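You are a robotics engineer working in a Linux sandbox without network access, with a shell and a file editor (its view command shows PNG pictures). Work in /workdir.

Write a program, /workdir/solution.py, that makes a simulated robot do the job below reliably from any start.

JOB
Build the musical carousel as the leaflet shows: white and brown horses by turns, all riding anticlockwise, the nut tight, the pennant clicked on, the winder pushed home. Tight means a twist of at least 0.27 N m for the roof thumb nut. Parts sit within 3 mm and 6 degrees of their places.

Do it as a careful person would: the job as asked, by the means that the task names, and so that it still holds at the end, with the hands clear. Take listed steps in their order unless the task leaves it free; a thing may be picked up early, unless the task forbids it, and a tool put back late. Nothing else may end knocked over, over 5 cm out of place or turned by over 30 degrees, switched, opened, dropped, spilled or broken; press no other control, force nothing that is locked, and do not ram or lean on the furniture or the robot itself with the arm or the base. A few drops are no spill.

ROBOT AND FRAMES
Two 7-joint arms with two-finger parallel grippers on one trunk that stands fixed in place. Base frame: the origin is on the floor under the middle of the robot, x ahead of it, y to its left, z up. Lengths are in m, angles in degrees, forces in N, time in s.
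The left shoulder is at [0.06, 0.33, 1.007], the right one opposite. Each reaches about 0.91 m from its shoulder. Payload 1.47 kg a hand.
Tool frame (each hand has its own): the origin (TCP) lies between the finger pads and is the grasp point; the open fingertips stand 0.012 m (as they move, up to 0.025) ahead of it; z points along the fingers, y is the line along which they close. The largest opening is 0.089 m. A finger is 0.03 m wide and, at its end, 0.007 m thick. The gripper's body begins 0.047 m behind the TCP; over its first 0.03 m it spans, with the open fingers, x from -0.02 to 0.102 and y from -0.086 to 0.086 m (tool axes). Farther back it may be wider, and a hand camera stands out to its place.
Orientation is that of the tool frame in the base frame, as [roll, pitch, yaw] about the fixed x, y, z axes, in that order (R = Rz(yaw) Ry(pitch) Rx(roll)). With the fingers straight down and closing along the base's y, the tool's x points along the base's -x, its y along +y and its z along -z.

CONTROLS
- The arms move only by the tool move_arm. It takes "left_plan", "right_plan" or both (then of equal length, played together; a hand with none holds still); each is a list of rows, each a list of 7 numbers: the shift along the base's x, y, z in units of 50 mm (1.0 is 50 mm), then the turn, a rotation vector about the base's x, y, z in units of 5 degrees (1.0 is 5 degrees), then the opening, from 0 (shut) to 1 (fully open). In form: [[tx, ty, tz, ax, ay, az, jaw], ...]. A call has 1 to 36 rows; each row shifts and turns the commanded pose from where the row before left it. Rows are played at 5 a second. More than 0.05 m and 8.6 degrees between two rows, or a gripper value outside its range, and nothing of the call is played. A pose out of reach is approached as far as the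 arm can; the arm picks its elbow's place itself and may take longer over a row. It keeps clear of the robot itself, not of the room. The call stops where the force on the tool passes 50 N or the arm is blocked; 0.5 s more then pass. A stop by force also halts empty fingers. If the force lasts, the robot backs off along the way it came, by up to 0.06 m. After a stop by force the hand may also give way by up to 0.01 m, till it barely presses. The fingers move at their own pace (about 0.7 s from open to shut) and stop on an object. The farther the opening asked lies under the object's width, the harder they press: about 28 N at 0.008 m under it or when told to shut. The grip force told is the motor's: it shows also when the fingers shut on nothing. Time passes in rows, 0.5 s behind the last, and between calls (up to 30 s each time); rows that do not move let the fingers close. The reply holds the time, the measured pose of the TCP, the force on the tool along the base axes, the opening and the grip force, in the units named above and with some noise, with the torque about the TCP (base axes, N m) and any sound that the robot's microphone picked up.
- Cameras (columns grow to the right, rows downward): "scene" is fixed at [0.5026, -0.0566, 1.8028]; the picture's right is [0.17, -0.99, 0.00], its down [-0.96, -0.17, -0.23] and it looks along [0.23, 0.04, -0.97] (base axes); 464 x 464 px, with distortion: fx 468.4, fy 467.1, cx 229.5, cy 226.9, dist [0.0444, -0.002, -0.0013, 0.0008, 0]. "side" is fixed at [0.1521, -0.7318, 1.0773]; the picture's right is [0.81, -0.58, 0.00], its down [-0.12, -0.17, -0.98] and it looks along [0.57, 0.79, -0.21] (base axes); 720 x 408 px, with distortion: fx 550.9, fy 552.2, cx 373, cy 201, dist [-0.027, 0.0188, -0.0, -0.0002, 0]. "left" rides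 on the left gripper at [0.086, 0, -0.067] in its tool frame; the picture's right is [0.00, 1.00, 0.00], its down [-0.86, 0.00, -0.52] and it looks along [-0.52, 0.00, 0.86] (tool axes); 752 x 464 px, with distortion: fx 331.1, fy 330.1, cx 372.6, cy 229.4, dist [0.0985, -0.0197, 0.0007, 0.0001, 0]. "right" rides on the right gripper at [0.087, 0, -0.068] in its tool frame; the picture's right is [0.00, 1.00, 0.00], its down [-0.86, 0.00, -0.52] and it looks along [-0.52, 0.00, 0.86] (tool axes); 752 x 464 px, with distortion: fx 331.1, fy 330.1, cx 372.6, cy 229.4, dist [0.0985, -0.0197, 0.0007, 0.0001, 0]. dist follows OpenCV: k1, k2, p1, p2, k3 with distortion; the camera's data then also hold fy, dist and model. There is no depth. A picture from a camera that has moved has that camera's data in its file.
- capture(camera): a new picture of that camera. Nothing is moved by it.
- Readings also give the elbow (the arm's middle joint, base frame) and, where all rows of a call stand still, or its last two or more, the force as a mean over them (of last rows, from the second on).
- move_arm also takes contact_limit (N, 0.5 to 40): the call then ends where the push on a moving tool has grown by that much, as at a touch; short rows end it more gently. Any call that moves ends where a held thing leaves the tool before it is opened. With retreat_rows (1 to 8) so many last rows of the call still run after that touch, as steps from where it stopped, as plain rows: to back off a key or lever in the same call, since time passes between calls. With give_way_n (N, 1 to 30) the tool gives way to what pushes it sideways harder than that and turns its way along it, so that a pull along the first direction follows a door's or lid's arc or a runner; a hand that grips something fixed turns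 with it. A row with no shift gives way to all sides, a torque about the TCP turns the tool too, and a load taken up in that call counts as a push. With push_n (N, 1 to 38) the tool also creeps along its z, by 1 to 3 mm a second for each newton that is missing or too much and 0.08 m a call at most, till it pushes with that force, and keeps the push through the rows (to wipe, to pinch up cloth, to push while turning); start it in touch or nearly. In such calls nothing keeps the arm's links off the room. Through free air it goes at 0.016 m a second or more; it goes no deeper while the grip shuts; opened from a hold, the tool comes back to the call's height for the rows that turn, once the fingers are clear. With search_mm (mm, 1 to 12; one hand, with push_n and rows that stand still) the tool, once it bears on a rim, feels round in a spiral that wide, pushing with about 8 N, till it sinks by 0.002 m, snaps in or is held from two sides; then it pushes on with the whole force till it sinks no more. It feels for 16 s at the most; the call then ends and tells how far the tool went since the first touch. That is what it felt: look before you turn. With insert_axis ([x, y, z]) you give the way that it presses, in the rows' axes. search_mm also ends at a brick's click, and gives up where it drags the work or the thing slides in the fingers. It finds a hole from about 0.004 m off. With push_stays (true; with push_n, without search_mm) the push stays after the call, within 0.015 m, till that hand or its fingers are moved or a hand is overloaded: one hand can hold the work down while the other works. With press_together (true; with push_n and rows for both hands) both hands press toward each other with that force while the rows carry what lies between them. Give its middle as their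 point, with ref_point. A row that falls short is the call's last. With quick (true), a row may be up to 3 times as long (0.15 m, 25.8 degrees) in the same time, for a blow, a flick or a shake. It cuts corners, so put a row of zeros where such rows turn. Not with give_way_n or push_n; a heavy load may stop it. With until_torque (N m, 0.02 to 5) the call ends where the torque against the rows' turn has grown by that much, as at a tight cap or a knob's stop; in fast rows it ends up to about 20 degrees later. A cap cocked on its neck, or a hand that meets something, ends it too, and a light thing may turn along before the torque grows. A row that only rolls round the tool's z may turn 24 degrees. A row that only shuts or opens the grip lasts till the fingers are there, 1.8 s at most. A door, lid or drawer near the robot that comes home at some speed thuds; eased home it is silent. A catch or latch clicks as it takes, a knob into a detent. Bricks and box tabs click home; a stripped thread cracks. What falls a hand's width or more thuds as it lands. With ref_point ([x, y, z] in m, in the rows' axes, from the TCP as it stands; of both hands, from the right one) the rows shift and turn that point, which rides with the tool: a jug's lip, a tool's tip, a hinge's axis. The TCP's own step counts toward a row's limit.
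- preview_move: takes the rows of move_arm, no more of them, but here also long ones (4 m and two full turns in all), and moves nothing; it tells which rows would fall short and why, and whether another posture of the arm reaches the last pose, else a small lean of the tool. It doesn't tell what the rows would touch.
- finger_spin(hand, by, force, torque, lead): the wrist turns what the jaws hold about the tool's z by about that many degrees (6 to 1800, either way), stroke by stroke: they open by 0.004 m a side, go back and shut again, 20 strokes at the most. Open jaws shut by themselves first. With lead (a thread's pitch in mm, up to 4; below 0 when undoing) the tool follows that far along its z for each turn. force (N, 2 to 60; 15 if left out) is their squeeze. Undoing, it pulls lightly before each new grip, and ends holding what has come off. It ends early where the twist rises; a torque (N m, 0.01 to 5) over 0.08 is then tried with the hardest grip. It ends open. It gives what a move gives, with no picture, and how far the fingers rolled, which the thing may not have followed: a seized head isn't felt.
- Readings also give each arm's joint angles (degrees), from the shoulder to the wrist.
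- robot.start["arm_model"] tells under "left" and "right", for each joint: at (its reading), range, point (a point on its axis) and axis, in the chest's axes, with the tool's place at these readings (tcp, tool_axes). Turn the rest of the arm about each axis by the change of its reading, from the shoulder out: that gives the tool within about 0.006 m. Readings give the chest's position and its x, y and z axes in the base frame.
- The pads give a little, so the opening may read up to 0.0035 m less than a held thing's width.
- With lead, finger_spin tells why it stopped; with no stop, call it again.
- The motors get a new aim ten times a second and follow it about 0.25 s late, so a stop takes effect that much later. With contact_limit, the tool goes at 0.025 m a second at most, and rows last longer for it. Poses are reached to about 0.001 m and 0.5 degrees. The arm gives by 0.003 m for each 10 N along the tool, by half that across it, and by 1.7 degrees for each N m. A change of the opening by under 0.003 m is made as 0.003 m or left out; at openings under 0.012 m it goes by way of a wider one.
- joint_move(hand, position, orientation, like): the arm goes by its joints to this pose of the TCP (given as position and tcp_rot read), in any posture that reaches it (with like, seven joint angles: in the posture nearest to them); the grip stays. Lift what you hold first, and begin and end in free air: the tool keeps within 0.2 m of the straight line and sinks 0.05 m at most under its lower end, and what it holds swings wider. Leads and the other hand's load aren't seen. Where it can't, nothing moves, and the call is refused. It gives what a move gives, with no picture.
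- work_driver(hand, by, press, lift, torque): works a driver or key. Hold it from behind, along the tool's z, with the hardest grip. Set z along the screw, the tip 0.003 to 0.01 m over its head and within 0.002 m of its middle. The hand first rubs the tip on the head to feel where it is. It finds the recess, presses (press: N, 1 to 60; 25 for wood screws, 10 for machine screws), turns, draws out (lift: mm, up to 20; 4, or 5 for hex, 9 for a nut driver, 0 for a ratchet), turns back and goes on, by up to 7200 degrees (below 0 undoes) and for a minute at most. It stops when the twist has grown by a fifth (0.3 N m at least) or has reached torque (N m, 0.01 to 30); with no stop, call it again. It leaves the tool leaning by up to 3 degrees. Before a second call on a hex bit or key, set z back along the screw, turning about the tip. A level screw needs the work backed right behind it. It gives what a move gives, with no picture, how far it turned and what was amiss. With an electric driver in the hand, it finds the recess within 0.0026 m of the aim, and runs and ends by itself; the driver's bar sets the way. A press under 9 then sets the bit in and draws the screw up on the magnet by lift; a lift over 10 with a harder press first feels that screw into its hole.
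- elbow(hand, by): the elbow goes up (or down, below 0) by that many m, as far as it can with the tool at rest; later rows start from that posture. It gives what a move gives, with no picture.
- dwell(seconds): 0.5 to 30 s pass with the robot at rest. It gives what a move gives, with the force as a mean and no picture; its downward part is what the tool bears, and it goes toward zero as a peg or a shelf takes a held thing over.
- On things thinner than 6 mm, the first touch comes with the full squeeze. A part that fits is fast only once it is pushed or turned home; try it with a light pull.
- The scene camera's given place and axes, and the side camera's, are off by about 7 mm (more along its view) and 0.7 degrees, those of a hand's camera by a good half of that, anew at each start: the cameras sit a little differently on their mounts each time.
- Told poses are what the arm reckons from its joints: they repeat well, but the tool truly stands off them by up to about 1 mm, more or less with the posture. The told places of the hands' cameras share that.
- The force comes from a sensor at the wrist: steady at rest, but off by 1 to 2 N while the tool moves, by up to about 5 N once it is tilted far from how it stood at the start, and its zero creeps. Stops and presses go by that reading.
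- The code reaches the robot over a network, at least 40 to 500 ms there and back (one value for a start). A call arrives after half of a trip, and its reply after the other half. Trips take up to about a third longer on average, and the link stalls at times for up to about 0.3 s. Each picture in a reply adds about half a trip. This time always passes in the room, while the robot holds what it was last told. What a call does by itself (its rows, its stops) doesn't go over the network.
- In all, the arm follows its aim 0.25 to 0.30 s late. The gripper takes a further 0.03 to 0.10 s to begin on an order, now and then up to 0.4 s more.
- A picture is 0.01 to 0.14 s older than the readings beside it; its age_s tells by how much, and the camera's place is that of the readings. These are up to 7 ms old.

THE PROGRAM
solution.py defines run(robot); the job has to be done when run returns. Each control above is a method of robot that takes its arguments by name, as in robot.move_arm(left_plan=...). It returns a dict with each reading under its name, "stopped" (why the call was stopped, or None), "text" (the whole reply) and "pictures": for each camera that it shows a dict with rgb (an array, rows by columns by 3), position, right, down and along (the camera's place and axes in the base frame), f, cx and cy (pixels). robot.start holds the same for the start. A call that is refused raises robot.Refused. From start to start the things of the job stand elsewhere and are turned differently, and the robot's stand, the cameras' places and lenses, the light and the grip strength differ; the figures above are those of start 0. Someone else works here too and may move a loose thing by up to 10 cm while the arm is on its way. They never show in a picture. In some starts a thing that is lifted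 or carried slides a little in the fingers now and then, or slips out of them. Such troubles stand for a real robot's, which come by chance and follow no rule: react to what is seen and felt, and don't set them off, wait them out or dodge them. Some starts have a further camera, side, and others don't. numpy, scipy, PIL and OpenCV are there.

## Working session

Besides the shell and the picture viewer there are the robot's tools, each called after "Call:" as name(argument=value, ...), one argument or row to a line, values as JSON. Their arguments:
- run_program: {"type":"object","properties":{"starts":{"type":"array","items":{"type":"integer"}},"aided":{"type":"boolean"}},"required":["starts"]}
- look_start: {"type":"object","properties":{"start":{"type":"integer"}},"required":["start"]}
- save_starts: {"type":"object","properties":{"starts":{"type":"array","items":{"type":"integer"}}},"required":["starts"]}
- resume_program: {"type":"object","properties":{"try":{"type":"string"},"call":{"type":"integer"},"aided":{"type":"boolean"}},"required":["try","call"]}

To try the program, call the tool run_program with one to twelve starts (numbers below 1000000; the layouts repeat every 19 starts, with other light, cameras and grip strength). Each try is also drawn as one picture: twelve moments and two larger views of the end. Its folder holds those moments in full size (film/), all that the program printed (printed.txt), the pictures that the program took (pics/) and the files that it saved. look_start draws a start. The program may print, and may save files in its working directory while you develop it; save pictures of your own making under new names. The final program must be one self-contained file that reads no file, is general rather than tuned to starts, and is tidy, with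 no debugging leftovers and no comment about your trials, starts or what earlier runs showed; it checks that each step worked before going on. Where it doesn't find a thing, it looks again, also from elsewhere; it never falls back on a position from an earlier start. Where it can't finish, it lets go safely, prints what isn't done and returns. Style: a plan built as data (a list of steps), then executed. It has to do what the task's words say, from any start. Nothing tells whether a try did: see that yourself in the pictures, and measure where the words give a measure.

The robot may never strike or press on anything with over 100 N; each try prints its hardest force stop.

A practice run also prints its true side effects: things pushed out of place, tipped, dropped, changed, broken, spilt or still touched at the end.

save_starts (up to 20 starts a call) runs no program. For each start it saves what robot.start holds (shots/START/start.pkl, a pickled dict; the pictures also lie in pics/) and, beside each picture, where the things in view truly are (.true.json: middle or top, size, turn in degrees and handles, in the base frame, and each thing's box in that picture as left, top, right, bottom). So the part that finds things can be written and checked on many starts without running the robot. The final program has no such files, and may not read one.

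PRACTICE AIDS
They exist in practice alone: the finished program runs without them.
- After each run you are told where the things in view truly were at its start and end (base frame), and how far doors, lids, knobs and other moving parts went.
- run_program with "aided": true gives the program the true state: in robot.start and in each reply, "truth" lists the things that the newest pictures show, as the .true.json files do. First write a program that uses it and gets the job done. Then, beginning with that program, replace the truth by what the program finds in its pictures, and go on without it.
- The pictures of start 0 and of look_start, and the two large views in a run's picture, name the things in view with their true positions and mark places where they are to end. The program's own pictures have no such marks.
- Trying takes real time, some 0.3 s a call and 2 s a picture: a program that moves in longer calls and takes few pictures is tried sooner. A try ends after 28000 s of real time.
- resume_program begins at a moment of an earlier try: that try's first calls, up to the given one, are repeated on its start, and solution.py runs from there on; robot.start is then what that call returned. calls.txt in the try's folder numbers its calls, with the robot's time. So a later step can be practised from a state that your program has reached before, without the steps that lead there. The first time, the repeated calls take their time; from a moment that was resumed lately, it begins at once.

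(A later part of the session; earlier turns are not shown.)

```bash
cd /workdir; cat src/d_arm.py; cat off.py tl.py col.py sh.py dev.py body.py t2.py
```

```text
# ---------------------------------------------------------------- the arms

WIDEST = 89 * MM
HAND_CAMERA = shift(0.0865, 0, -0.068) @ turn(z=90) @ turn(x=-31.13)


class Trouble(Exception):
    """A step didn't go as it should."""


def leaning(heading, tilt):
    """The tool turned so that its fingers point down and by `tilt` toward `heading`.

    The hand's camera looks toward `heading`, 31 degrees higher than the fingers.
    """
    return turn(z=heading) @ turn(y=180 - tilt)


def heading_of(pose):
    return yaw_of(pose @ turn(y=180))


def looking_at(point, heading, tilt, distance):
    """The tool's pose that has the point in the middle of the hand camera's picture."""
    return shift(*point) @ leaning(heading, tilt) @ shift(*-apply(HAND_CAMERA, distance * UP))


def fingertips(opening):
    """How far the fingertips stand ahead of the TCP: the fingers swing on 55 mm links."""
    return np.sqrt(0.055 ** 2 - (0.0355 - (WIDEST - opening) / 2) ** 2) - 0.030


def slabs(*levels):
    return Block([(x, y, z) for xs, ys, z in levels for x in xs for y in ys], HIDDEN)


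@lru_cache(maxsize=None)
def gripper_solids(opening_mm):
    """The fingers, their links, the body with the box on its back, the camera and its stalk."""
    half, tip = opening_mm / 2, fingertips(opening_mm * MM) / MM
    solids = []
    for s in (-1, 1):
        solids += [slabs(((-15, 15), (s * half, s * (half + 7.5)), tip),
                         ((-15, 15), (s * half, s * (half + 16)), tip - 40)),
                   slabs(((-16, 16), (s * half, s * (half + 20)), tip - 38),
                         ((-16, 16), (s * 14, s * (60 + 0.6 * half)), -42),
                         ((-16, 16), (s * 14, s * (60 + 0.6 * half)), -70))]
    return solids + [slabs(((-20, 29), (-53, 53), -47), ((-38, 38), (-48, 48), -155)),
                     slabs(((-40, 40), (-52, 40), -155), ((-40, 40), (-52, 40), -230)),
                     box((-58, -30), (-35, 35), (-122, -84), HIDDEN),
                     upright([(71, -86), (98, -69), (109, -90), (83, -107)], (-14, 14), HIDDEN),
                     upright([(34, -131), (34, -119), (76, -93), (82, -101)], (-6, 6), HIDDEN)]


class Chain:
    """An arm's joints, to tell which poses it reaches at ease with the elbow up."""

    def __init__(self, start, side):
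        model = start["arm_model"][side]
        chest = shift(*start["chest position"])
        chest[:3, :3] = np.array(start["chest axes"]).T
        self.at = np.array(model["at"])
        self.points = apply(chest, model["point"])
        self.axes = unit(np.array(model["axis"]) @ chest[:3, :3].T)
        self.tool = chest @ shift(*model["tcp"])
        self.tool[:3, :3] = chest[:3, :3] @ np.array(model["tool_axes"]).T

    def forward(self, joints):
        turns = Rotation.from_rotvec(self.axes * np.radians(joints - self.at)[:, None]).as_matrix()
        pose, points, axes = np.eye(4), [], []
        for point, axis, rotation in zip(self.points, self.axes, turns):
            points.append(apply(pose, point))
            axes.append(pose[:3, :3] @ axis)
            joint = shift(*(point - rotation @ point))
            joint[:3, :3] = rotation
            pose = pose @ joint
        return pose @ self.tool, np.array(points), np.array(axes)

    def bearing(self, pose):
        """The direction from the shoulder to the wrist."""
        x, y, _ = apply(pose, -0.247 * UP) - self.points[0]
        return np.degrees(np.arctan2(y, x))

    def wound(self, pose):
        """The tool's heading, counted so that it never passes the last joint's stop."""
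        return self.bearing(pose) + wrap(heading_of(pose) - self.bearing(pose) - 180)

    def posture(self, pose, seed=None):
        """Joint angles for the pose, or None where the arm would be stretched or cramped."""
        sense, bearing = np.sign(self.axes[0, 2]), self.bearing(pose)
        joints = np.array([sense * bearing, 30, 0, 85, 0, 65, sense * (bearing - self.wound(pose))]
                          if seed is None else seed, float)
        for _ in range(20):
            now, points, axes = self.forward(joints)
            error = np.r_[pose[:3, 3] - now[:3, 3], 0.3 * np.radians(rotvec(pose @ inv(now)))]
            if norm(error) < 0.5 * MM:
                at_ease = (36 < joints[3] < 160 and abs(joints[4]) < 120
                           and 22 < joints[5] < 150 and abs(joints[6]) < 165)
                return joints if at_ease else None
            effect = np.r_[np.cross(axes, now[:3, 3] - points).T, 0.3 * axes.T] * [1, 1, 0, 1, 1, 1, 1]
            step = effect.T @ np.linalg.solve(effect @ effect.T + 1e-4 * np.eye(6), error)
            joints += np.degrees(step) * min(1, 0.4 / np.abs(step).max())
        return None


class Hand:
    """One arm with its gripper and camera.  `readings` is shared by both."""

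    def __init__(self, robot, side, readings):
        self.robot, self.side, self.readings = robot, side, readings
        self.chain, self.camera = Chain(robot.start, side), Camera()
        self.outward = 1 if side == "left" else -1
        self.rest = shift(0.5, 0.48 * self.outward, 1.03) @ leaning(-120 * self.outward, 0)
        self.aim, self.opening = self.pose, self.width
        self.held, self.hold = None, None

    def read(self, name):
        return np.array(self.readings[f"{self.side}_{name}"], float)

    @property
    def pose(self):
        pose = shift(*self.read("position"))
        pose[:3, :3] = Rotation.from_euler("xyz", self.read("tcp_rot"), degrees=True).as_matrix()
        return pose

    @property
    def width(self):
        return float(self.read("width"))

    def take_in(self, reply):
        self.readings.update(reply)
        if self.held:
            self.held.pose = self.pose @ self.hold

    def rows_to(self, goal, pace, spin):
        """Rows for a straight move of the aim, in steps of `pace` m and `spin` degrees at most."""
        move, twist = goal[:3, 3] - self.aim[:3, 3], rotvec(goal @ inv(self.aim))
        count = int(max(np.ceil(norm(move) / pace - 1e-6), np.ceil(norm(twist) / spin - 1e-6), 1))
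        self.aim = goal
        return [[*move / count / 0.05, *twist / count / 5]] * count

    def play(self, rows, **options):
        """Plays the rows; tells why they were cut short, or None."""
        jaw = float(np.clip(self.opening / WIDEST, 0, 1))
        for first in range(0, len(rows), 36):
            plan = [[float(value) for value in row] + [jaw] for row in rows[first:first + 36]]
            self.take_in(self.robot.move_arm(**{f"{self.side}_plan": plan}, **options))
            if self.readings["stopped"] or "push_n" in options or "give_way_n" in options:
                self.aim = self.pose
            if self.readings["stopped"]:
                return self.readings["stopped"]
        return None

    def move(self, *goals, pace=0.035, spin=8.0, pause=0, **options):
        rows = [row for goal in goals for row in self.rows_to(goal, pace, spin)]
        return self.play(rows + [[0] * 6] * pause, **options)

    def jaws(self, opening):
        self.opening = opening
        self.play([[0] * 6] * 2)

    def swing(self, goal):
        """Goes to a pose in free air by the joints, which also sets the elbow upright."""
        angles = Rotation.from_matrix(goal[:3, :3]).as_euler("xyz", degrees=True)
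        self.take_in(self.robot.joint_move(hand=self.side, position=goal[:3, 3].tolist(),
                                           orientation=angles.tolist(),
                                           like=self.chain.posture(goal).tolist()))
        self.aim = self.pose

    def look(self):
        picture = self.robot.capture(camera=self.side)["pictures"][self.side]
        fingers = Body("fingers", gripper_solids(round(self.width / MM))[:5], self.pose)
        return View(picture, self.camera, [fingers], self.pose @ HAND_CAMERA)

    def clearance(self, pose, opening, points, joints=None, load=None):
        """The least distance of the gripper, its load and the forearm from the points and the table."""
        solids = gripper_solids(round(opening / MM)) + ([load] if load else [])
        local = apply(inv(pose), points)
        least = 0.05
        for solid in solids:
            near = local[((local - solid.centre) ** 2).sum(axis=1) < (solid.radius + least) ** 2]
            least = min(least, solid.distance(near), apply(pose, solid.corners)[:, 2].min() - FELT_HEIGHT)
        if joints is not None:
            elbow, _, wrist, flange = self.chain.forward(joints)[1][3:]
            arm = np.r_[np.linspace(elbow, wrist, 8), [flange]]
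            high = points[points[:, 2] > arm[:, 2].min() - 0.12]
            least = min(least, norm(high[:, None] - arm).min(initial=1.0) - 0.07)
        return least

    def between(self, start, goal):
        """Poses on the straight way, turning the way round that the wrist allows."""
        swing = self.chain.wound(goal) - self.chain.wound(start)
        lean = rotvec(inv(turn(z=swing) @ start) @ goal)
        move = goal[:3, 3] - start[:3, 3]
        count = int(np.ceil(max(norm(move) / 0.03, (abs(swing) + norm(lean)) / 7.9) - 1e-6))
        upright_start = shift(*-start[:3, 3]) @ start
        return [shift(*(start[:3, 3] + share * move)) @ turn(z=share * swing) @ upright_start
                @ turn(*share * lean) for share in np.arange(1, count + 1) / max(count, 1)]

    def route(self, goal, points, start=None, load=None):
        """A way to the goal that keeps clear of the points, or None."""
        start = self.aim if start is None else start
        margin = min([0.02] + [self.clearance(end, self.opening, points, load=load) - 2 * MM
                               for end in (start, goal)])

        def at(pose, x=None, y=None, z=None):
            moved = pose.copy()
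            moved[:3, 3] = [old if new is None else new for old, new in zip(pose[:3, 3], (x, y, z))]
            return moved

        def passable(poses):
            if any(self.clearance(pose, self.opening, points, load=load) < margin for pose in poses):
                return False
            joints = None
            for pose in poses:
                joints = self.chain.posture(pose, joints)
                if joints is None or self.clearance(pose, self.opening, points, joints) < margin:
                    return False
            return True

        lowest = max(start[2, 3], goal[2, 3])
        for z in [lowest] + [z for z in (0.86, 0.92, 0.98, 1.04, 1.1) if z > lowest + 0.01]:
            spot = 0.6, 0.22 * self.outward, z
            for stops in ([], [at(goal, *spot)], [at(start, *spot)], [at(start, *spot), at(goal, *spot)]):
                stops = [start, at(start, z=z), *stops, at(goal, z=z), goal]
                poses = [pose for a, b in zip(stops, stops[1:]) for pose in self.between(a, b)]
                if passable(poses):
                    return poses
        return None

import os
os.environ['OMP_NUM_THREADS']='1';os.environ['OPENBLAS_NUM_THREADS']='1'
import glob,pickle,json,time,sys
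for _f in sorted(glob.glob('/workdir/src/[a-y]_*.py')): exec(compile(open(_f).read(),_f,'exec'))
np.set_printoptions(precision=2,suppress=True,linewidth=200)
def toolpose(d,h):
    T=shift(*d[h+'_position']); T[:3,:3]=Rotation.from_euler('xyz',d[h+'_tcp_rot'],degrees=True).as_matrix(); return T
def fmt(T): return '[%.2f %.2f %.2f | %.2f %.2f yaw %.2f]'%(*(T[:3,3]*1000),*rotvec(T@turn(z=-yaw_of(T)))[:2],yaw_of(T))
def draw(view,outlines,sc=2,crop=None,rot=True):
    im=cv2.resize(view.image.astype(np.uint8)[:,:,::-1],None,fx=sc,fy=sc,interpolation=cv2.INTER_CUBIC)
    for o in outlines:
        if o.view is not view: continue
        px=view.project(apply(o.body.pose,o.points))
        ok=(np.abs(o.misses())<1)&(o.weights>0.2) if o.found is not None else np.ones(len(px),bool)
        for p,k in zip((px+.5)*sc-.5,ok): cv2.circle(im,(int(round(p[0])),int(round(p[1]))),1 if sc>1 else 0,(0,255,0) if k else (0,0,255),-1)
    if crop is not None:
        x0,y0,x1,y1=[int(c*sc) for c in crop]; im=cv2.copyMakeBorder(im,1000,1000,1000,1000,0)[y0+1000:y1+1000,x0+1000:x1+1000]
    return im[::-1,::-1] if rot else im
def montage(name,ims,cols):
    H=max(i.shape[0] for i in ims);W=max(i.shape[1] for i in ims)
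    ims=[cv2.copyMakeBorder(np.ascontiguousarray(i),0,H-i.shape[0],0,W-i.shape[1],0) for i in ims]
    while len(ims)%cols: ims.append(ims[0]*0)
    cv2.imwrite('/workdir/v/'+name+'.png',np.vstack([np.hstack(ims[i:i+cols]) for i in range(0,len(ims),cols)]))
def ortho(v,o,ex,ey,xr,yr,res,grid=5,gam=0.8):
    xs=np.arange(xr[0],xr[1],res);ys=np.arange(yr[1],yr[0],-res)
    X=np.array(o)+xs[None,:,None]*np.array(ex)*MM+ys[:,None,None]*np.array(ey)*MM
    im=cv2.remap(v.image[:,:,::-1],v.project(X).astype(np.float32),None,cv2.INTER_CUBIC)
    im=(255*(np.clip(im,0,255)/255)**gam).astype(np.uint8); ov=im.copy()
    for g in np.arange(np.ceil(xr[0]/grid),xr[1]/grid)*grid:
        u=int(round((g-xr[0])/res)); cv2.line(ov,(u,0),(u,len(ys)),(255,255,0),1); cv2.putText(im,'%d'%g,(u-8,10),0,0.35,(0,255,0),1)
    for g in np.arange(np.ceil(yr[0]/grid),yr[1]/grid)*grid:
        w=int(round((yr[1]-g)/res)); cv2.line(ov,(0,w),(len(xs),w),(255,255,0),1); cv2.putText(im,'%d'%g,(0,w+3),0,0.35,(0,255,0),1)
    return cv2.addWeighted(im,0.8,ov,0.2,0)
def sideview(v,T,xr,yr,res,grid=5):
    d=T[:3,3]-v.eye; ex=unit(np.cross(d,T[:3,2])); return ortho(v,T[:3,3],ex,T[:3,2],xr,yr,res,grid)
def topview(v,T,z,xr,yr,res,grid=5): return ortho(v,apply(T,[0,0,z*MM]),T[:3,0],T[:3,1],xr,yr,res,grid)
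import pickle,json,glob,numpy as np,cv2
def truth(s):
    out=[]
    for f in sorted(glob.glob(f'/workdir/shots/{s}/pics/*.true.json')):
        for x in json.load(open(f))['things']:
            if not any(x['name']==o['name'] and x.get('centre')==o.get('centre') for o in out): out.append(x)
    return out
def start(s): return pickle.load(open(f'/workdir/shots/{s}/start.pkl','rb'))
from scipy.spatial.transform import Rotation as Rot
def load(f):
    d=pickle.load(open(f,'rb')); c=list(d['pictures'])[0]; return d,d['pictures'][c]
def Kof(p): return np.array([[p['f'],0,p['cx']],[0,p['fy'],p['cy']],[0,0,1.]])
def proj(p,X):
    X=np.atleast_2d(X).astype(float); R=np.array([p['right'],p['down'],p['along']])
    Y=(X-p['position'])@R.T
    return cv2.projectPoints(Y,np.zeros(3),np.zeros(3),Kof(p),np.array(p['dist']))[0][:,0]
def ray(p,uv):
    n=cv2.undistortPoints(np.array(uv,float).reshape(-1,1,2),Kof(p),np.array(p['dist']))[:,0]
    return np.c_[n,np.ones(len(n))]@np.array([p['right'],p['down'],p['along']])
def pose(d,h): return np.array(d[h+'_position']),Rot.from_euler('xyz',d[h+'_tcp_rot'],degrees=True).as_matrix()
def ortho(p,o,ex,ey,xr,yr,res,grid=0.01):
    xs=np.arange(xr[0],xr[1],res);ys=np.arange(yr[1],yr[0],-res)
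    X=np.array(o)+xs[None,:,None]*np.array(ex)+ys[:,None,None]*np.array(ey)
    uv=proj(p,X.reshape(-1,3)).reshape(len(ys),len(xs),2).astype(np.float32)
    im=cv2.remap(p['rgb'][:,:,::-1],uv[...,0],uv[...,1],cv2.INTER_CUBIC); ov=im.copy()
    for g in np.arange(np.ceil(xr[0]/grid),xr[1]/grid)*grid:
        u=int(round((g-xr[0])/res)); cv2.line(ov,(u,0),(u,len(ys)),(0,255,255),1); cv2.putText(im,'%d'%round(g*1000),(u-8,10),0,0.33,(0,255,0),1)
    for g in np.arange(np.ceil(yr[0]/grid),yr[1]/grid)*grid:
        v=int(round((yr[1]-g)/res)); cv2.line(ov,(0,v),(len(xs),v),(0,255,255),1); cv2.putText(im,'%d'%round(g*1000),(0,v+3),0,0.33,(0,255,0),1)
    return cv2.addWeighted(im,0.8,ov,0.2,0)
from off import *
import tl
FING=[box((-25,25),(34,90),(-50,24),HIDDEN),box((-25,25),(-90,-34),(-50,24),HIDDEN)]
def scene(K):
    L=[('board',BOARD,0,0),('drum',DRUM,0,0),('cover',COVER,-280,70),('platform',PLATFORM,-283,-90),('roof',ROOF,275,60),('column',COLUMN,285,-65),('nut',NUT,-90,-130),('pennant',PENNANT,40,-130),('movement',MOVEMENT,-165,-125),('winder',WINDER,-164.5,-50),('rest',REST,-165,-50)]
    HP=[(135,-130),(225,-130),(315,-130),(180,-65)]
    L+=[('holder',HOLDER,*p) for p in HP]+[('horse',horse(*((WHITE,RED),(BROWN,NAVY))[i%2]),*p) for i,p in enumerate(HP)]
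    return [Body(n,S,K@shift(x*MM,y*MM,.015*(n=='winder'))@(turn(-1.7,2.8) if n=='horse' else np.eye(4))) for n,S,x,y in L]
def labels(v,bs):
    H,W=v.image.shape[:2]; g=np.stack(np.meshgrid(np.arange(W),np.arange(H)),-1).reshape(-1,2)
    return cast(bs+v.fingers,v.eye,v.rays(g))[1].reshape(H,W).astype(np.uint8)
NAMES='ANY FELT WOOD PINK CREAM BLUE BRASS RED WHITE BROWN NAVY STEEL MIRROR HOLE'.split()
if __name__=='__main__':
    S={}
    def add(v,bs,tag):
        lab=labels(v,bs); ok=cv2.erode(lab,np.ones((4,4)))==cv2.dilate(lab,np.ones((4,4)))
        lg=np.log(v.image+4); m=ok&(lab==FELT)
        if m.sum()<500: return
        felt=np.median(lg[m],axis=0); print(tag,'%.2f/%.2f/%.2f'%(felt[1],felt[0]-felt[1],felt[2]-felt[1]),end='; ')
        for c in range(1,14):
            x=lg[ok&(lab==c)]-felt
            if len(x): S.setdefault(c,[]).append(x[np.random.permutation(len(x))[:300]])
    for s in range(19):
        d=tl.start(s);t={x['name']:np.array(x['centre']) for x in tl.truth(s)}
        a,b=t['carousel roof'],t['drum cover']; yaw=np.degrees(np.arctan2(*(a-b)[1::-1])-np.arctan2(-10,555))
        K=shift(*a[:2],.749)@turn(z=yaw)@shift(-.275,-.06); bs=scene(K)
        for h in('left','right'):
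            v=View(d['pictures'][h],Camera(),[Body('f',FING,toolpose(d,h))])
            fit([v],bs[:5],[Free(v,6,.5)],bs,reaches=(14,10,7,5,3,2)); add(v,bs,'%d%s'%(s,h[0]))
    sys.argv.append('tool'); from t2 import V,cams
    P,M=pickle.load(open('fit004.pkl','rb'))
    for k in cams: cams[k].mount=M[k]
    bs=scene(P[0][1]); print()
    for n,v in V.items(): add(v,bs,n)
    print()
    pickle.dump(S,open('colours.pkl','wb'))
    for c,x in S.items():
        x=np.concatenate(x); f=np.c_[x[:,1],x[:,0]-x[:,1],x[:,2]-x[:,1]]
        print(NAMES[c],len(x),*np.percentile(f,[3,50,97],axis=0).T)
    v=V['rr0'];lab=labels(v,bs);print(v.image[lab==CREAM].mean(0))
import sys,pickle,cv2,numpy as np
# usage: sh.py out scale cols file[:x0,y0,x1,y1][:r] ...
out=sys.argv[1];sc=float(sys.argv[2]);cols=int(sys.argv[3]);ims=[]
for a in sys.argv[4:]:
    ps=a.split(':');f=ps[0]
    if f.endswith('.pkl'):
        d=pickle.load(open(f,'rb')); 
        im=(list(d['pictures'].values())[0] if 'pictures' in d else d)['rgb'][:,:,::-1]
    else: im=cv2.imread(f)
    for p in ps[1:]:
        if p=='r': im=im[::-1,::-1]
        else:
            x0,y0,x1,y1=map(int,p.split(',')); im=im[y0:y1,x0:x1]
    ims.append(cv2.resize(np.ascontiguousarray(im),None,fx=sc,fy=sc,interpolation=cv2.INTER_CUBIC if sc>=1 else cv2.INTER_AREA))
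H=max(i.shape[0] for i in ims);W=max(i.shape[1] for i in ims)
ims=[cv2.copyMakeBorder(i,0,H-i.shape[0],0,W-i.shape[1],0) for i in ims]
while len(ims)%cols: ims.append(ims[0]*0)
cv2.imwrite('/workdir/v/'+out+'.png',np.vstack([np.hstack(ims[i:i+cols]) for i in range(0,len(ims),cols)]))
import numpy as np, cv2, pickle, json
from scipy.spatial.transform import Rotation as Rot
DOWN=np.diag([-1.,1,-1])
def Rz(a): return Rot.from_euler('z',a,degrees=True).as_matrix()
def Ry(a): return Rot.from_euler('y',a,degrees=True).as_matrix()
def Rx(a): return Rot.from_euler('x',a,degrees=True).as_matrix()
class Arm:
    def __init__(s,robot,h):
        s.r=robot; s.h=h; s.last=robot.start; s.jaw=min(1,robot.start[h+'_width']/0.089)
        if s.jaw>0.99: s.jaw=1.0
    @property
    def p(s): return np.array(s.last[s.h+'_position'])
    @property
    def R(s): return Rot.from_euler('xyz',s.last[s.h+'_tcp_rot'],degrees=True).as_matrix()
    def show(s,tag=''):
        L=s.last;h=s.h
        print(tag,h,'t',L['time'],'p',L[h+'_position'],'rot',L[h+'_tcp_rot'],'F',L[h+'_force'],'T',L[h+'_ft_torque'],'w',L[h+'_width'],'g',L[h+'_grip_force'],'q',L[h+'_joint angles'],'STOP' if L['stopped'] else '',L['stopped'] or '')
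        known=('time','left_','right_','chest','truth')
        for l in L['text'].split('\n'):
            if not l.startswith(known) and 'joints allow' not in l: print('     |',l)
    def rows(s,rows,**k):
        s.last=s.r.move_arm(**{s.h+'_plan':[[float(v) for v in r] for r in rows]},**k); return s.last
    def go(s,p=None,R=None,jaw=None,step=0.04,rs=8,tag='go',hold=0,**k):
        if jaw is not None: s.jaw=jaw
        d=np.zeros(3) if p is None else np.array(p)-s.p
        w=np.zeros(3) if R is None else Rot.from_matrix(R@s.R.T).as_rotvec(degrees=True)
        n=int(max(1,np.ceil(np.linalg.norm(d)/step),np.ceil(np.linalg.norm(w)/rs)))
        rows=[[*(d/n/0.05),*(w/n/5),s.jaw]]*n+[[0]*6+[s.jaw]]*hold
        for i in range(0,len(rows),36):
            s.rows(rows[i:i+36],**k)
            if s.last['stopped']: break
        s.show(tag); return s.last
    def snap(s,name,cam=None):
        r=s.r.capture(camera=cam or s.h); p=r['pictures'][cam or s.h]
        pickle.dump({**s.last,**r},open(name+'.pkl','wb'))
        return p
class Kin:
    def __init__(s,start,h):
        m=start['arm_model'][h]; c=np.array(start['chest position']); A=np.array(start['chest axes']).T
        s.q0=np.array(m['at']); s.rng=np.array(m['range']); s.pt=np.array(m['point'])@A.T+c
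        s.ax=np.array(m['axis'])@A.T; s.ax/=np.linalg.norm(s.ax,axis=1)[:,None]
        s.p0=A@np.array(m['tcp'])+c; s.R0=A@np.array(m['tool_axes']).T
    def fk(s,q):
        R=np.eye(3);t=np.zeros(3);P=[];A=[]
        Rs=Rot.from_rotvec(s.ax*np.radians(np.array(q)-s.q0)[:,None]).as_matrix()
        for i in range(7):
            P.append(R@s.pt[i]+t);A.append(R@s.ax[i])
            t=t+R@(s.pt[i]-Rs[i]@s.pt[i]);R=R@Rs[i]
        return R@s.p0+t,R@s.R0,np.array(P),np.array(A)
    def ik(s,p,R,q,it=60):
        q=np.array(q,float)
        for _ in range(it):
            pp,RR,P,A=s.fk(q)
            e=np.r_[np.array(p)-pp,0.3*Rot.from_matrix(R@RR.T).as_rotvec()]
            if np.linalg.norm(e)<1e-4: break
            J=np.r_[np.cross(A,pp-P).T,0.3*A.T]
            d=J.T@np.linalg.solve(J@J.T+1e-4*np.eye(6),e)
            d*=min(1,0.3/np.abs(d).max())
            q=np.clip(q+np.degrees(d),s.rng[:,0],s.rng[:,1])
        return q,np.linalg.norm(e)
def O(head,tilt=0): return Rz(head)@Ry(-tilt)@DOWN
def jm(A,p,R,like=None,tag='jm'):
    k={} if like is None else {'like':[float(v) for v in like]}
    try:
        A.last=A.r.joint_move(hand=A.h,position=[float(v) for v in p],orientation=[float(v) for v in Rot.from_matrix(R).as_euler('xyz',degrees=True)],**k); A.show(tag)
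    except A.r.Refused as e: print('REFUSED',e)
import sys
def run(robot):
    sys.stdout=open('log.txt','w')
    R=Arm(robot,'right')
    jm(R,[0.6,-0.35,1.0],O(60,40),like=[0,10,0,90,0,80,90])
    R.rows([[0]*6+[1]]*4)
    def series(tag,row,n,hold=2,**k):
        p0,R0=R.p,R.R; out=[]
        for i in range(n):
            R.rows([list(np.array(row[:3])/50)+list(np.array(row[3:])/5)+[1]]+[[0]*6+[1]]*hold,**k)
            out.append('(%.1f %.1f %.1f|%.1f %.1f %.1f)'%(*(1000*(R.p-p0)),*Rot.from_matrix(R.R@R0.T).as_rotvec(degrees=True)))
        print(tag,p0,' '.join(out).replace('-0.0','0').replace('0.0','0'))
    series('x.2',[.2,0,0,0,0,0],11)
    series('y.2',[0,.2,0,0,0,0],11)
    series('z.2',[0,0,.2,0,0,0],11)
    series('-x.2',[-.2,0,0,0,0,0],11)
    series('x1.3',[1.3,0,0,0,0,0],6)
    series('y5.3',[0,5.3,0,0,0,0],6)
    series('rz.15',[0,0,0,0,0,.15],10)
    series('x.2c',[.2,0,0,0,0,0],8,contact_limit=5)
    series('x.2z-3',[.2,0,-3,0,0,0],8)
    series('x.2g',[.2,0,0,0,0,0],8,give_way_n=10)
    sys.stdout.close(); sys.stdout=sys.__stdout__
from off import *
cams={'left':Camera(),'right':Camera()};V={}
FING=[box((-22,22),(38,75),(-50,20),HIDDEN),box((-22,22),(-75,-38),(-50,20),HIDDEN)]
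for f in sorted(glob.glob('runs/004_start0/*.pkl')):
    d=pickle.load(open(f,'rb')); h=list(d['pictures'])[0]
    v=V[os.path.basename(f)[:-4]]=View(d['pictures'][h],cams[h],[Body('f',FING,toolpose(d,h))]); v.tool=toolpose(d,h)
    if 'tool' in sys.argv: v.told=v.tool@shift(.0865,0,-.068)@turn(z=90)@turn(x=-31.13)
K=shift(.704,-.0105,.749)@turn(z=-91)
B={'board':Body('board',BOARD,K),'drum':Body('drum',DRUM,K),'cover':Body('cover',COVER,K@shift(-.280,.070)),'platform':Body('platform',PLATFORM,K@shift(-.283,-.090))}
if __name__=='__main__':
    vs=list(V.values());bs=list(B.values())
    for R in ((14,10,7),(5,3,2)):
        fr=[Free(c,5,.5) for c in cams.values()]+[Free(b,3,(0,0,1)) for b in bs]
        t=time.time();O=fit(vs,bs,fr,reaches=R,density=6);print(time.time()-t)
        for k,c in cams.items(): print(k,fmt(c.mount))
        for b in bs: print(b.name,fmt(b.pose),np.median(np.abs(np.concatenate([o.misses() for o in O if o.body is b]))))
    montage('a',[draw(V[n],O,1.2) for n in ('rd1','rd8','ld14','ld17')],2)
```

```bash
cd /workdir; python sh.py a 1.3 2 start0/pics/000_scene.png start0/pics/000_side.png start0/pics/000_left.png start0/pics/000_right.png; ls runs/004_start0 runs/005_start0; cat shots/0/pics/*scene*.true.json | head -c 5000
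```

```text
runs/004_start0:
calls.txt
film
film.png
ld0.pkl
ld1.pkl
ld10.pkl
ld11.pkl
ld12.pkl
ld13.pkl
ld14.pkl
ld15.pkl
ld16.pkl
ld17.pkl
ld2.pkl
ld3.pkl
ld4.pkl
ld5.pkl
ld6.pkl
ld7.pkl
ld8.pkl
ld9.pkl
pics
printed.txt
rc0.pkl
rd0.pkl
rd1.pkl
rd10.pkl
rd11.pkl
rd2.pkl
rd3.pkl
rd4.pkl
rd5.pkl
rd6.pkl
rd7.pkl
rd8.pkl
rd9.pkl
rh0.pkl
rh1.pkl
rh2.pkl
rh3.pkl
rh4.pkl
rp0.pkl
rr0.pkl
rr1.pkl
rr2.pkl
solution.py

runs/005_start0:
calls.txt
film
film.png
log.txt
pics
printed.txt
solution.py
{"time_s": 0.0, "things": [{"name": "carousel drum", "centre": [0.704, -0.012, 0.854], "size": [0.141, 0.138, 0.211], "yaw": -91.0, "tilt": 0, "foot_top_z": [0.749, 0.96], "box": [193, 215, 256, 275]}, {"name": "music movement", "centre": [0.582, 0.157, 0.762], "size": [0.032, 0.04, 0.026], "yaw": -91.0, "tilt": 0, "foot_top_z": [0.749, 0.775], "box": [131, 274, 150, 294]}, {"name": "drum cover", "centre": [0.779, 0.268, 0.756], "size": [0.132, 0.132, 0.015], "yaw": -91.0, "tilt": 0, "foot_top_z": [0.749, 0.764], "box": [85, 166, 141, 220]}, {"name": "carousel platform", "centre": [0.62, 0.274, 0.758], "size": [0.126, 0.126, 0.018], "yaw": -91.0, "tilt": 0, "foot_top_z": [0.749, 0.767], "box": [65, 231, 121, 287]}, {"name": "white carousel horse", "centre": [0.573, -0.146, 0.797], "size": [0.054, 0.013, 0.096], "yaw": -91.0, "tilt": 3, "foot_top_z": [0.748, 0.846], "box": [262, 308, 288, 317]}, {"name": "brown carousel horse", "centre": [0.572, -0.236, 0.797], "size": [0.054, 0.013, 0.096], "yaw": -91.0, "tilt": 3, "foot_top_z": [0.748, 0.846], "box": [303, 317, 330, 327]}, {"name": "white carousel horse", "centre": [0.57, -0.326, 0.797], "size": [0.054, 0.013, 0.096], "yaw": -91.0, "tilt": 3, "foot_top_z": [0.748, 0.846], "box": [345, 326, 374, 336]}, {"name": "brown carousel horse", "centre":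 [0.637, -0.192, 0.797], "size": [0.054, 0.013, 0.096], "yaw": -91.0, "tilt": 3, "foot_top_z": [0.748, 0.846], "box": [287, 282, 314, 292]}, {"name": "mirror column", "centre": [0.634, -0.295, 0.792], "size": [0.026, 0.026, 0.086], "yaw": -91.0, "tilt": 0, "foot_top_z": [0.749, 0.835], "box": [336, 289, 359, 305]}, {"name": "carousel roof", "centre": [0.759, -0.287, 0.769], "size": [0.136, 0.136, 0.04], "yaw": -91.0, "tilt": 0, "foot_top_z": [0.749, 0.789], "box": [316, 215, 377, 275]}, {"name": "carousel winder", "centre": [0.657, 0.155, 0.764], "size": [0.039, 0.028, 0.006], "yaw": -91.0, "tilt": 0, "foot_top_z": [0.761, 0.767], "box": [139, 246, 158, 259]}, {"name": "roof thumb nut", "centre": [0.576, 0.082, 0.761], "size": [0.024, 0.024, 0.024], "yaw": -91.0, "tilt": 0, "foot_top_z": [0.749, 0.773], "box": [167, 288, 178, 298]}, {"name": "carousel pennant", "centre": [0.573, -0.055, 0.768], "size": [0.026, 0.013, 0.038], "yaw": -91.0, "tilt": 0, "foot_top_z": [0.749, 0.787], "box": [226, 302, 239, 308]}, {"name": "carousel project board", "centre": [0.704, -0.011, 0.751], "size": [0.72, 0.33, 0.023], "yaw": -91.0, "tilt": 0, "foot_top_z": [0.74, 0.763], "box": [51, 150, 389, 352]}]}
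```

View /workdir/v/a.png

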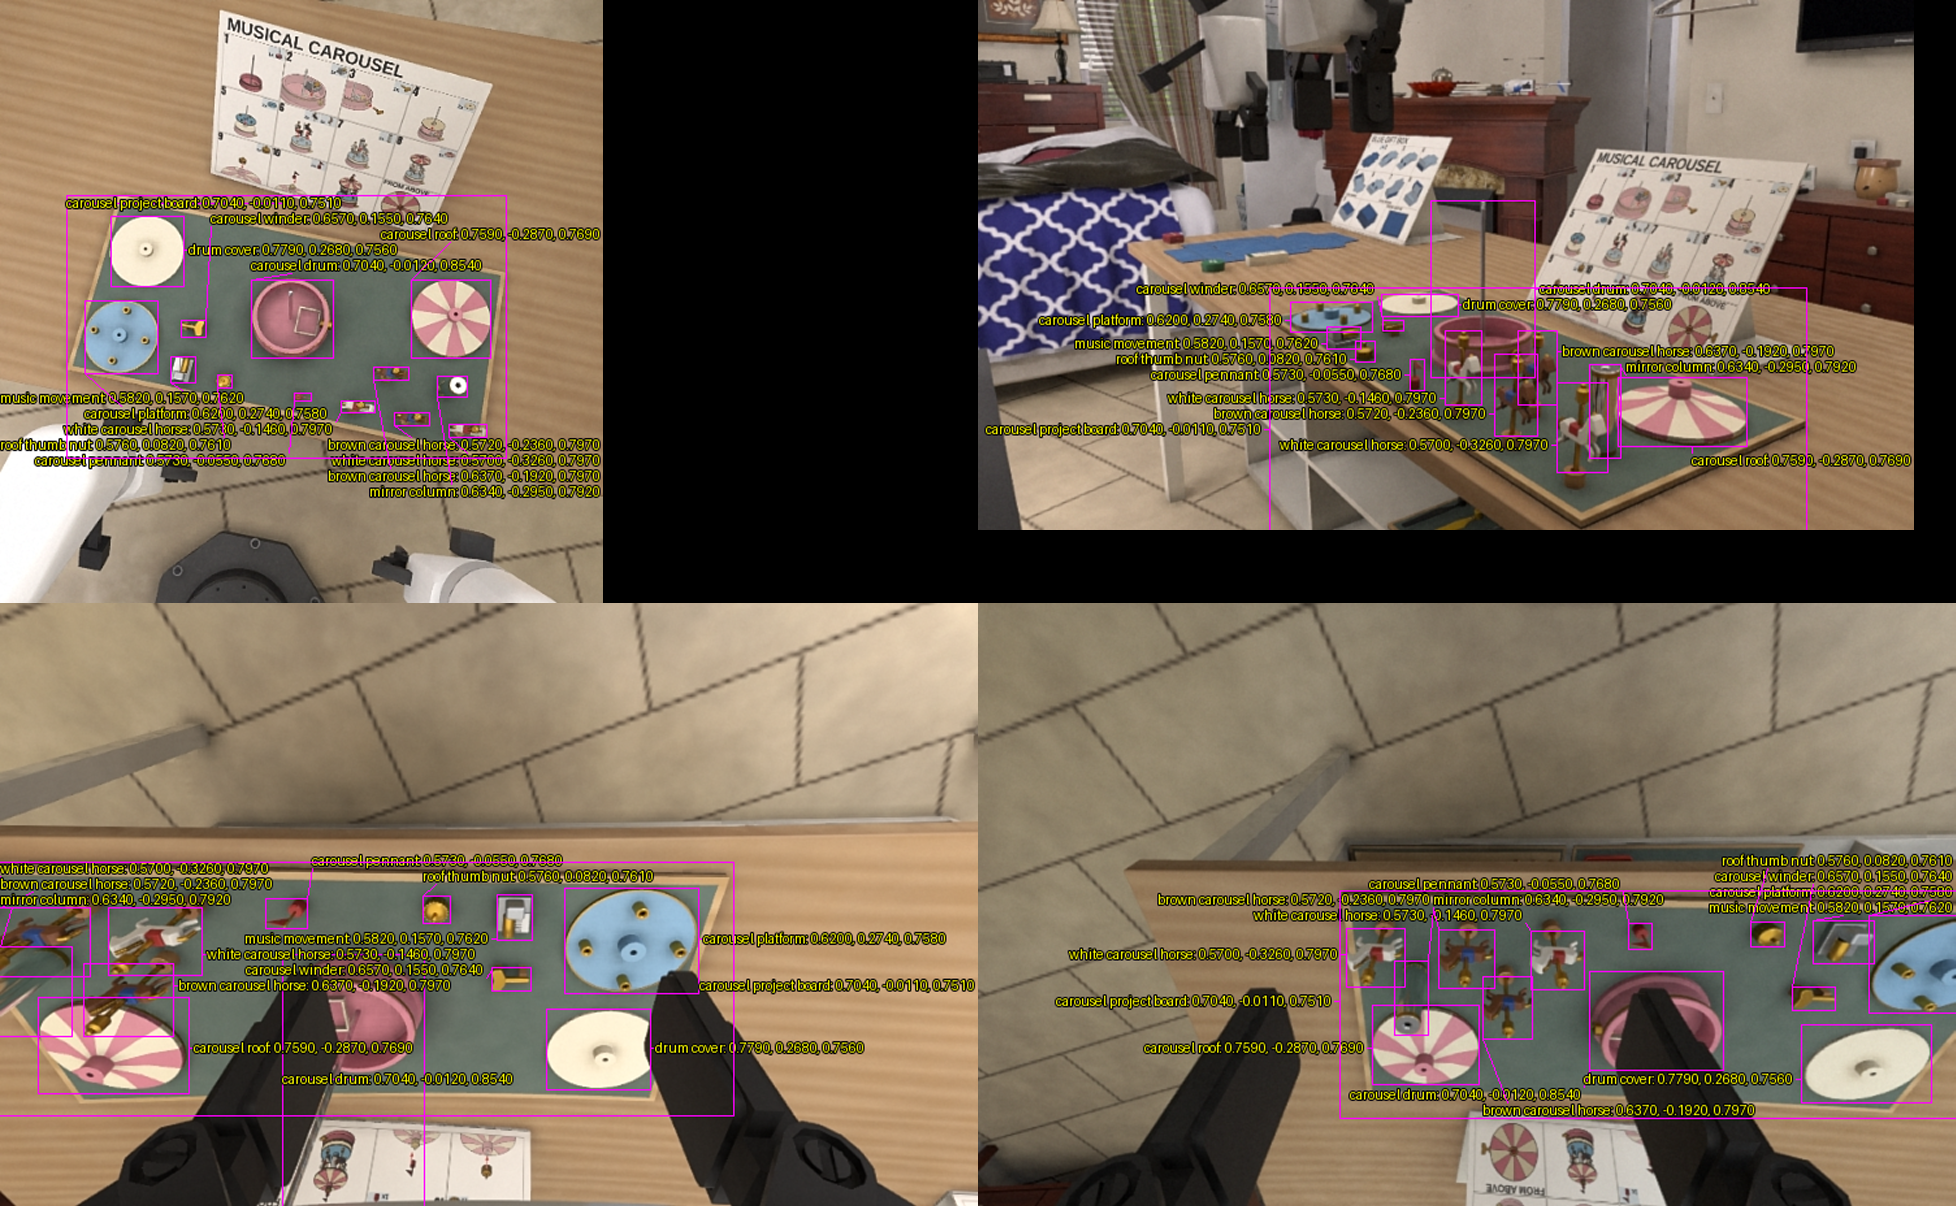

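```bash
cd /workdir; python sh.py a 0.8 5 $(for s in $(seq 0 18); do ls shots/$s/pics/*scene*.png; done)
```

```text
(no output)
```

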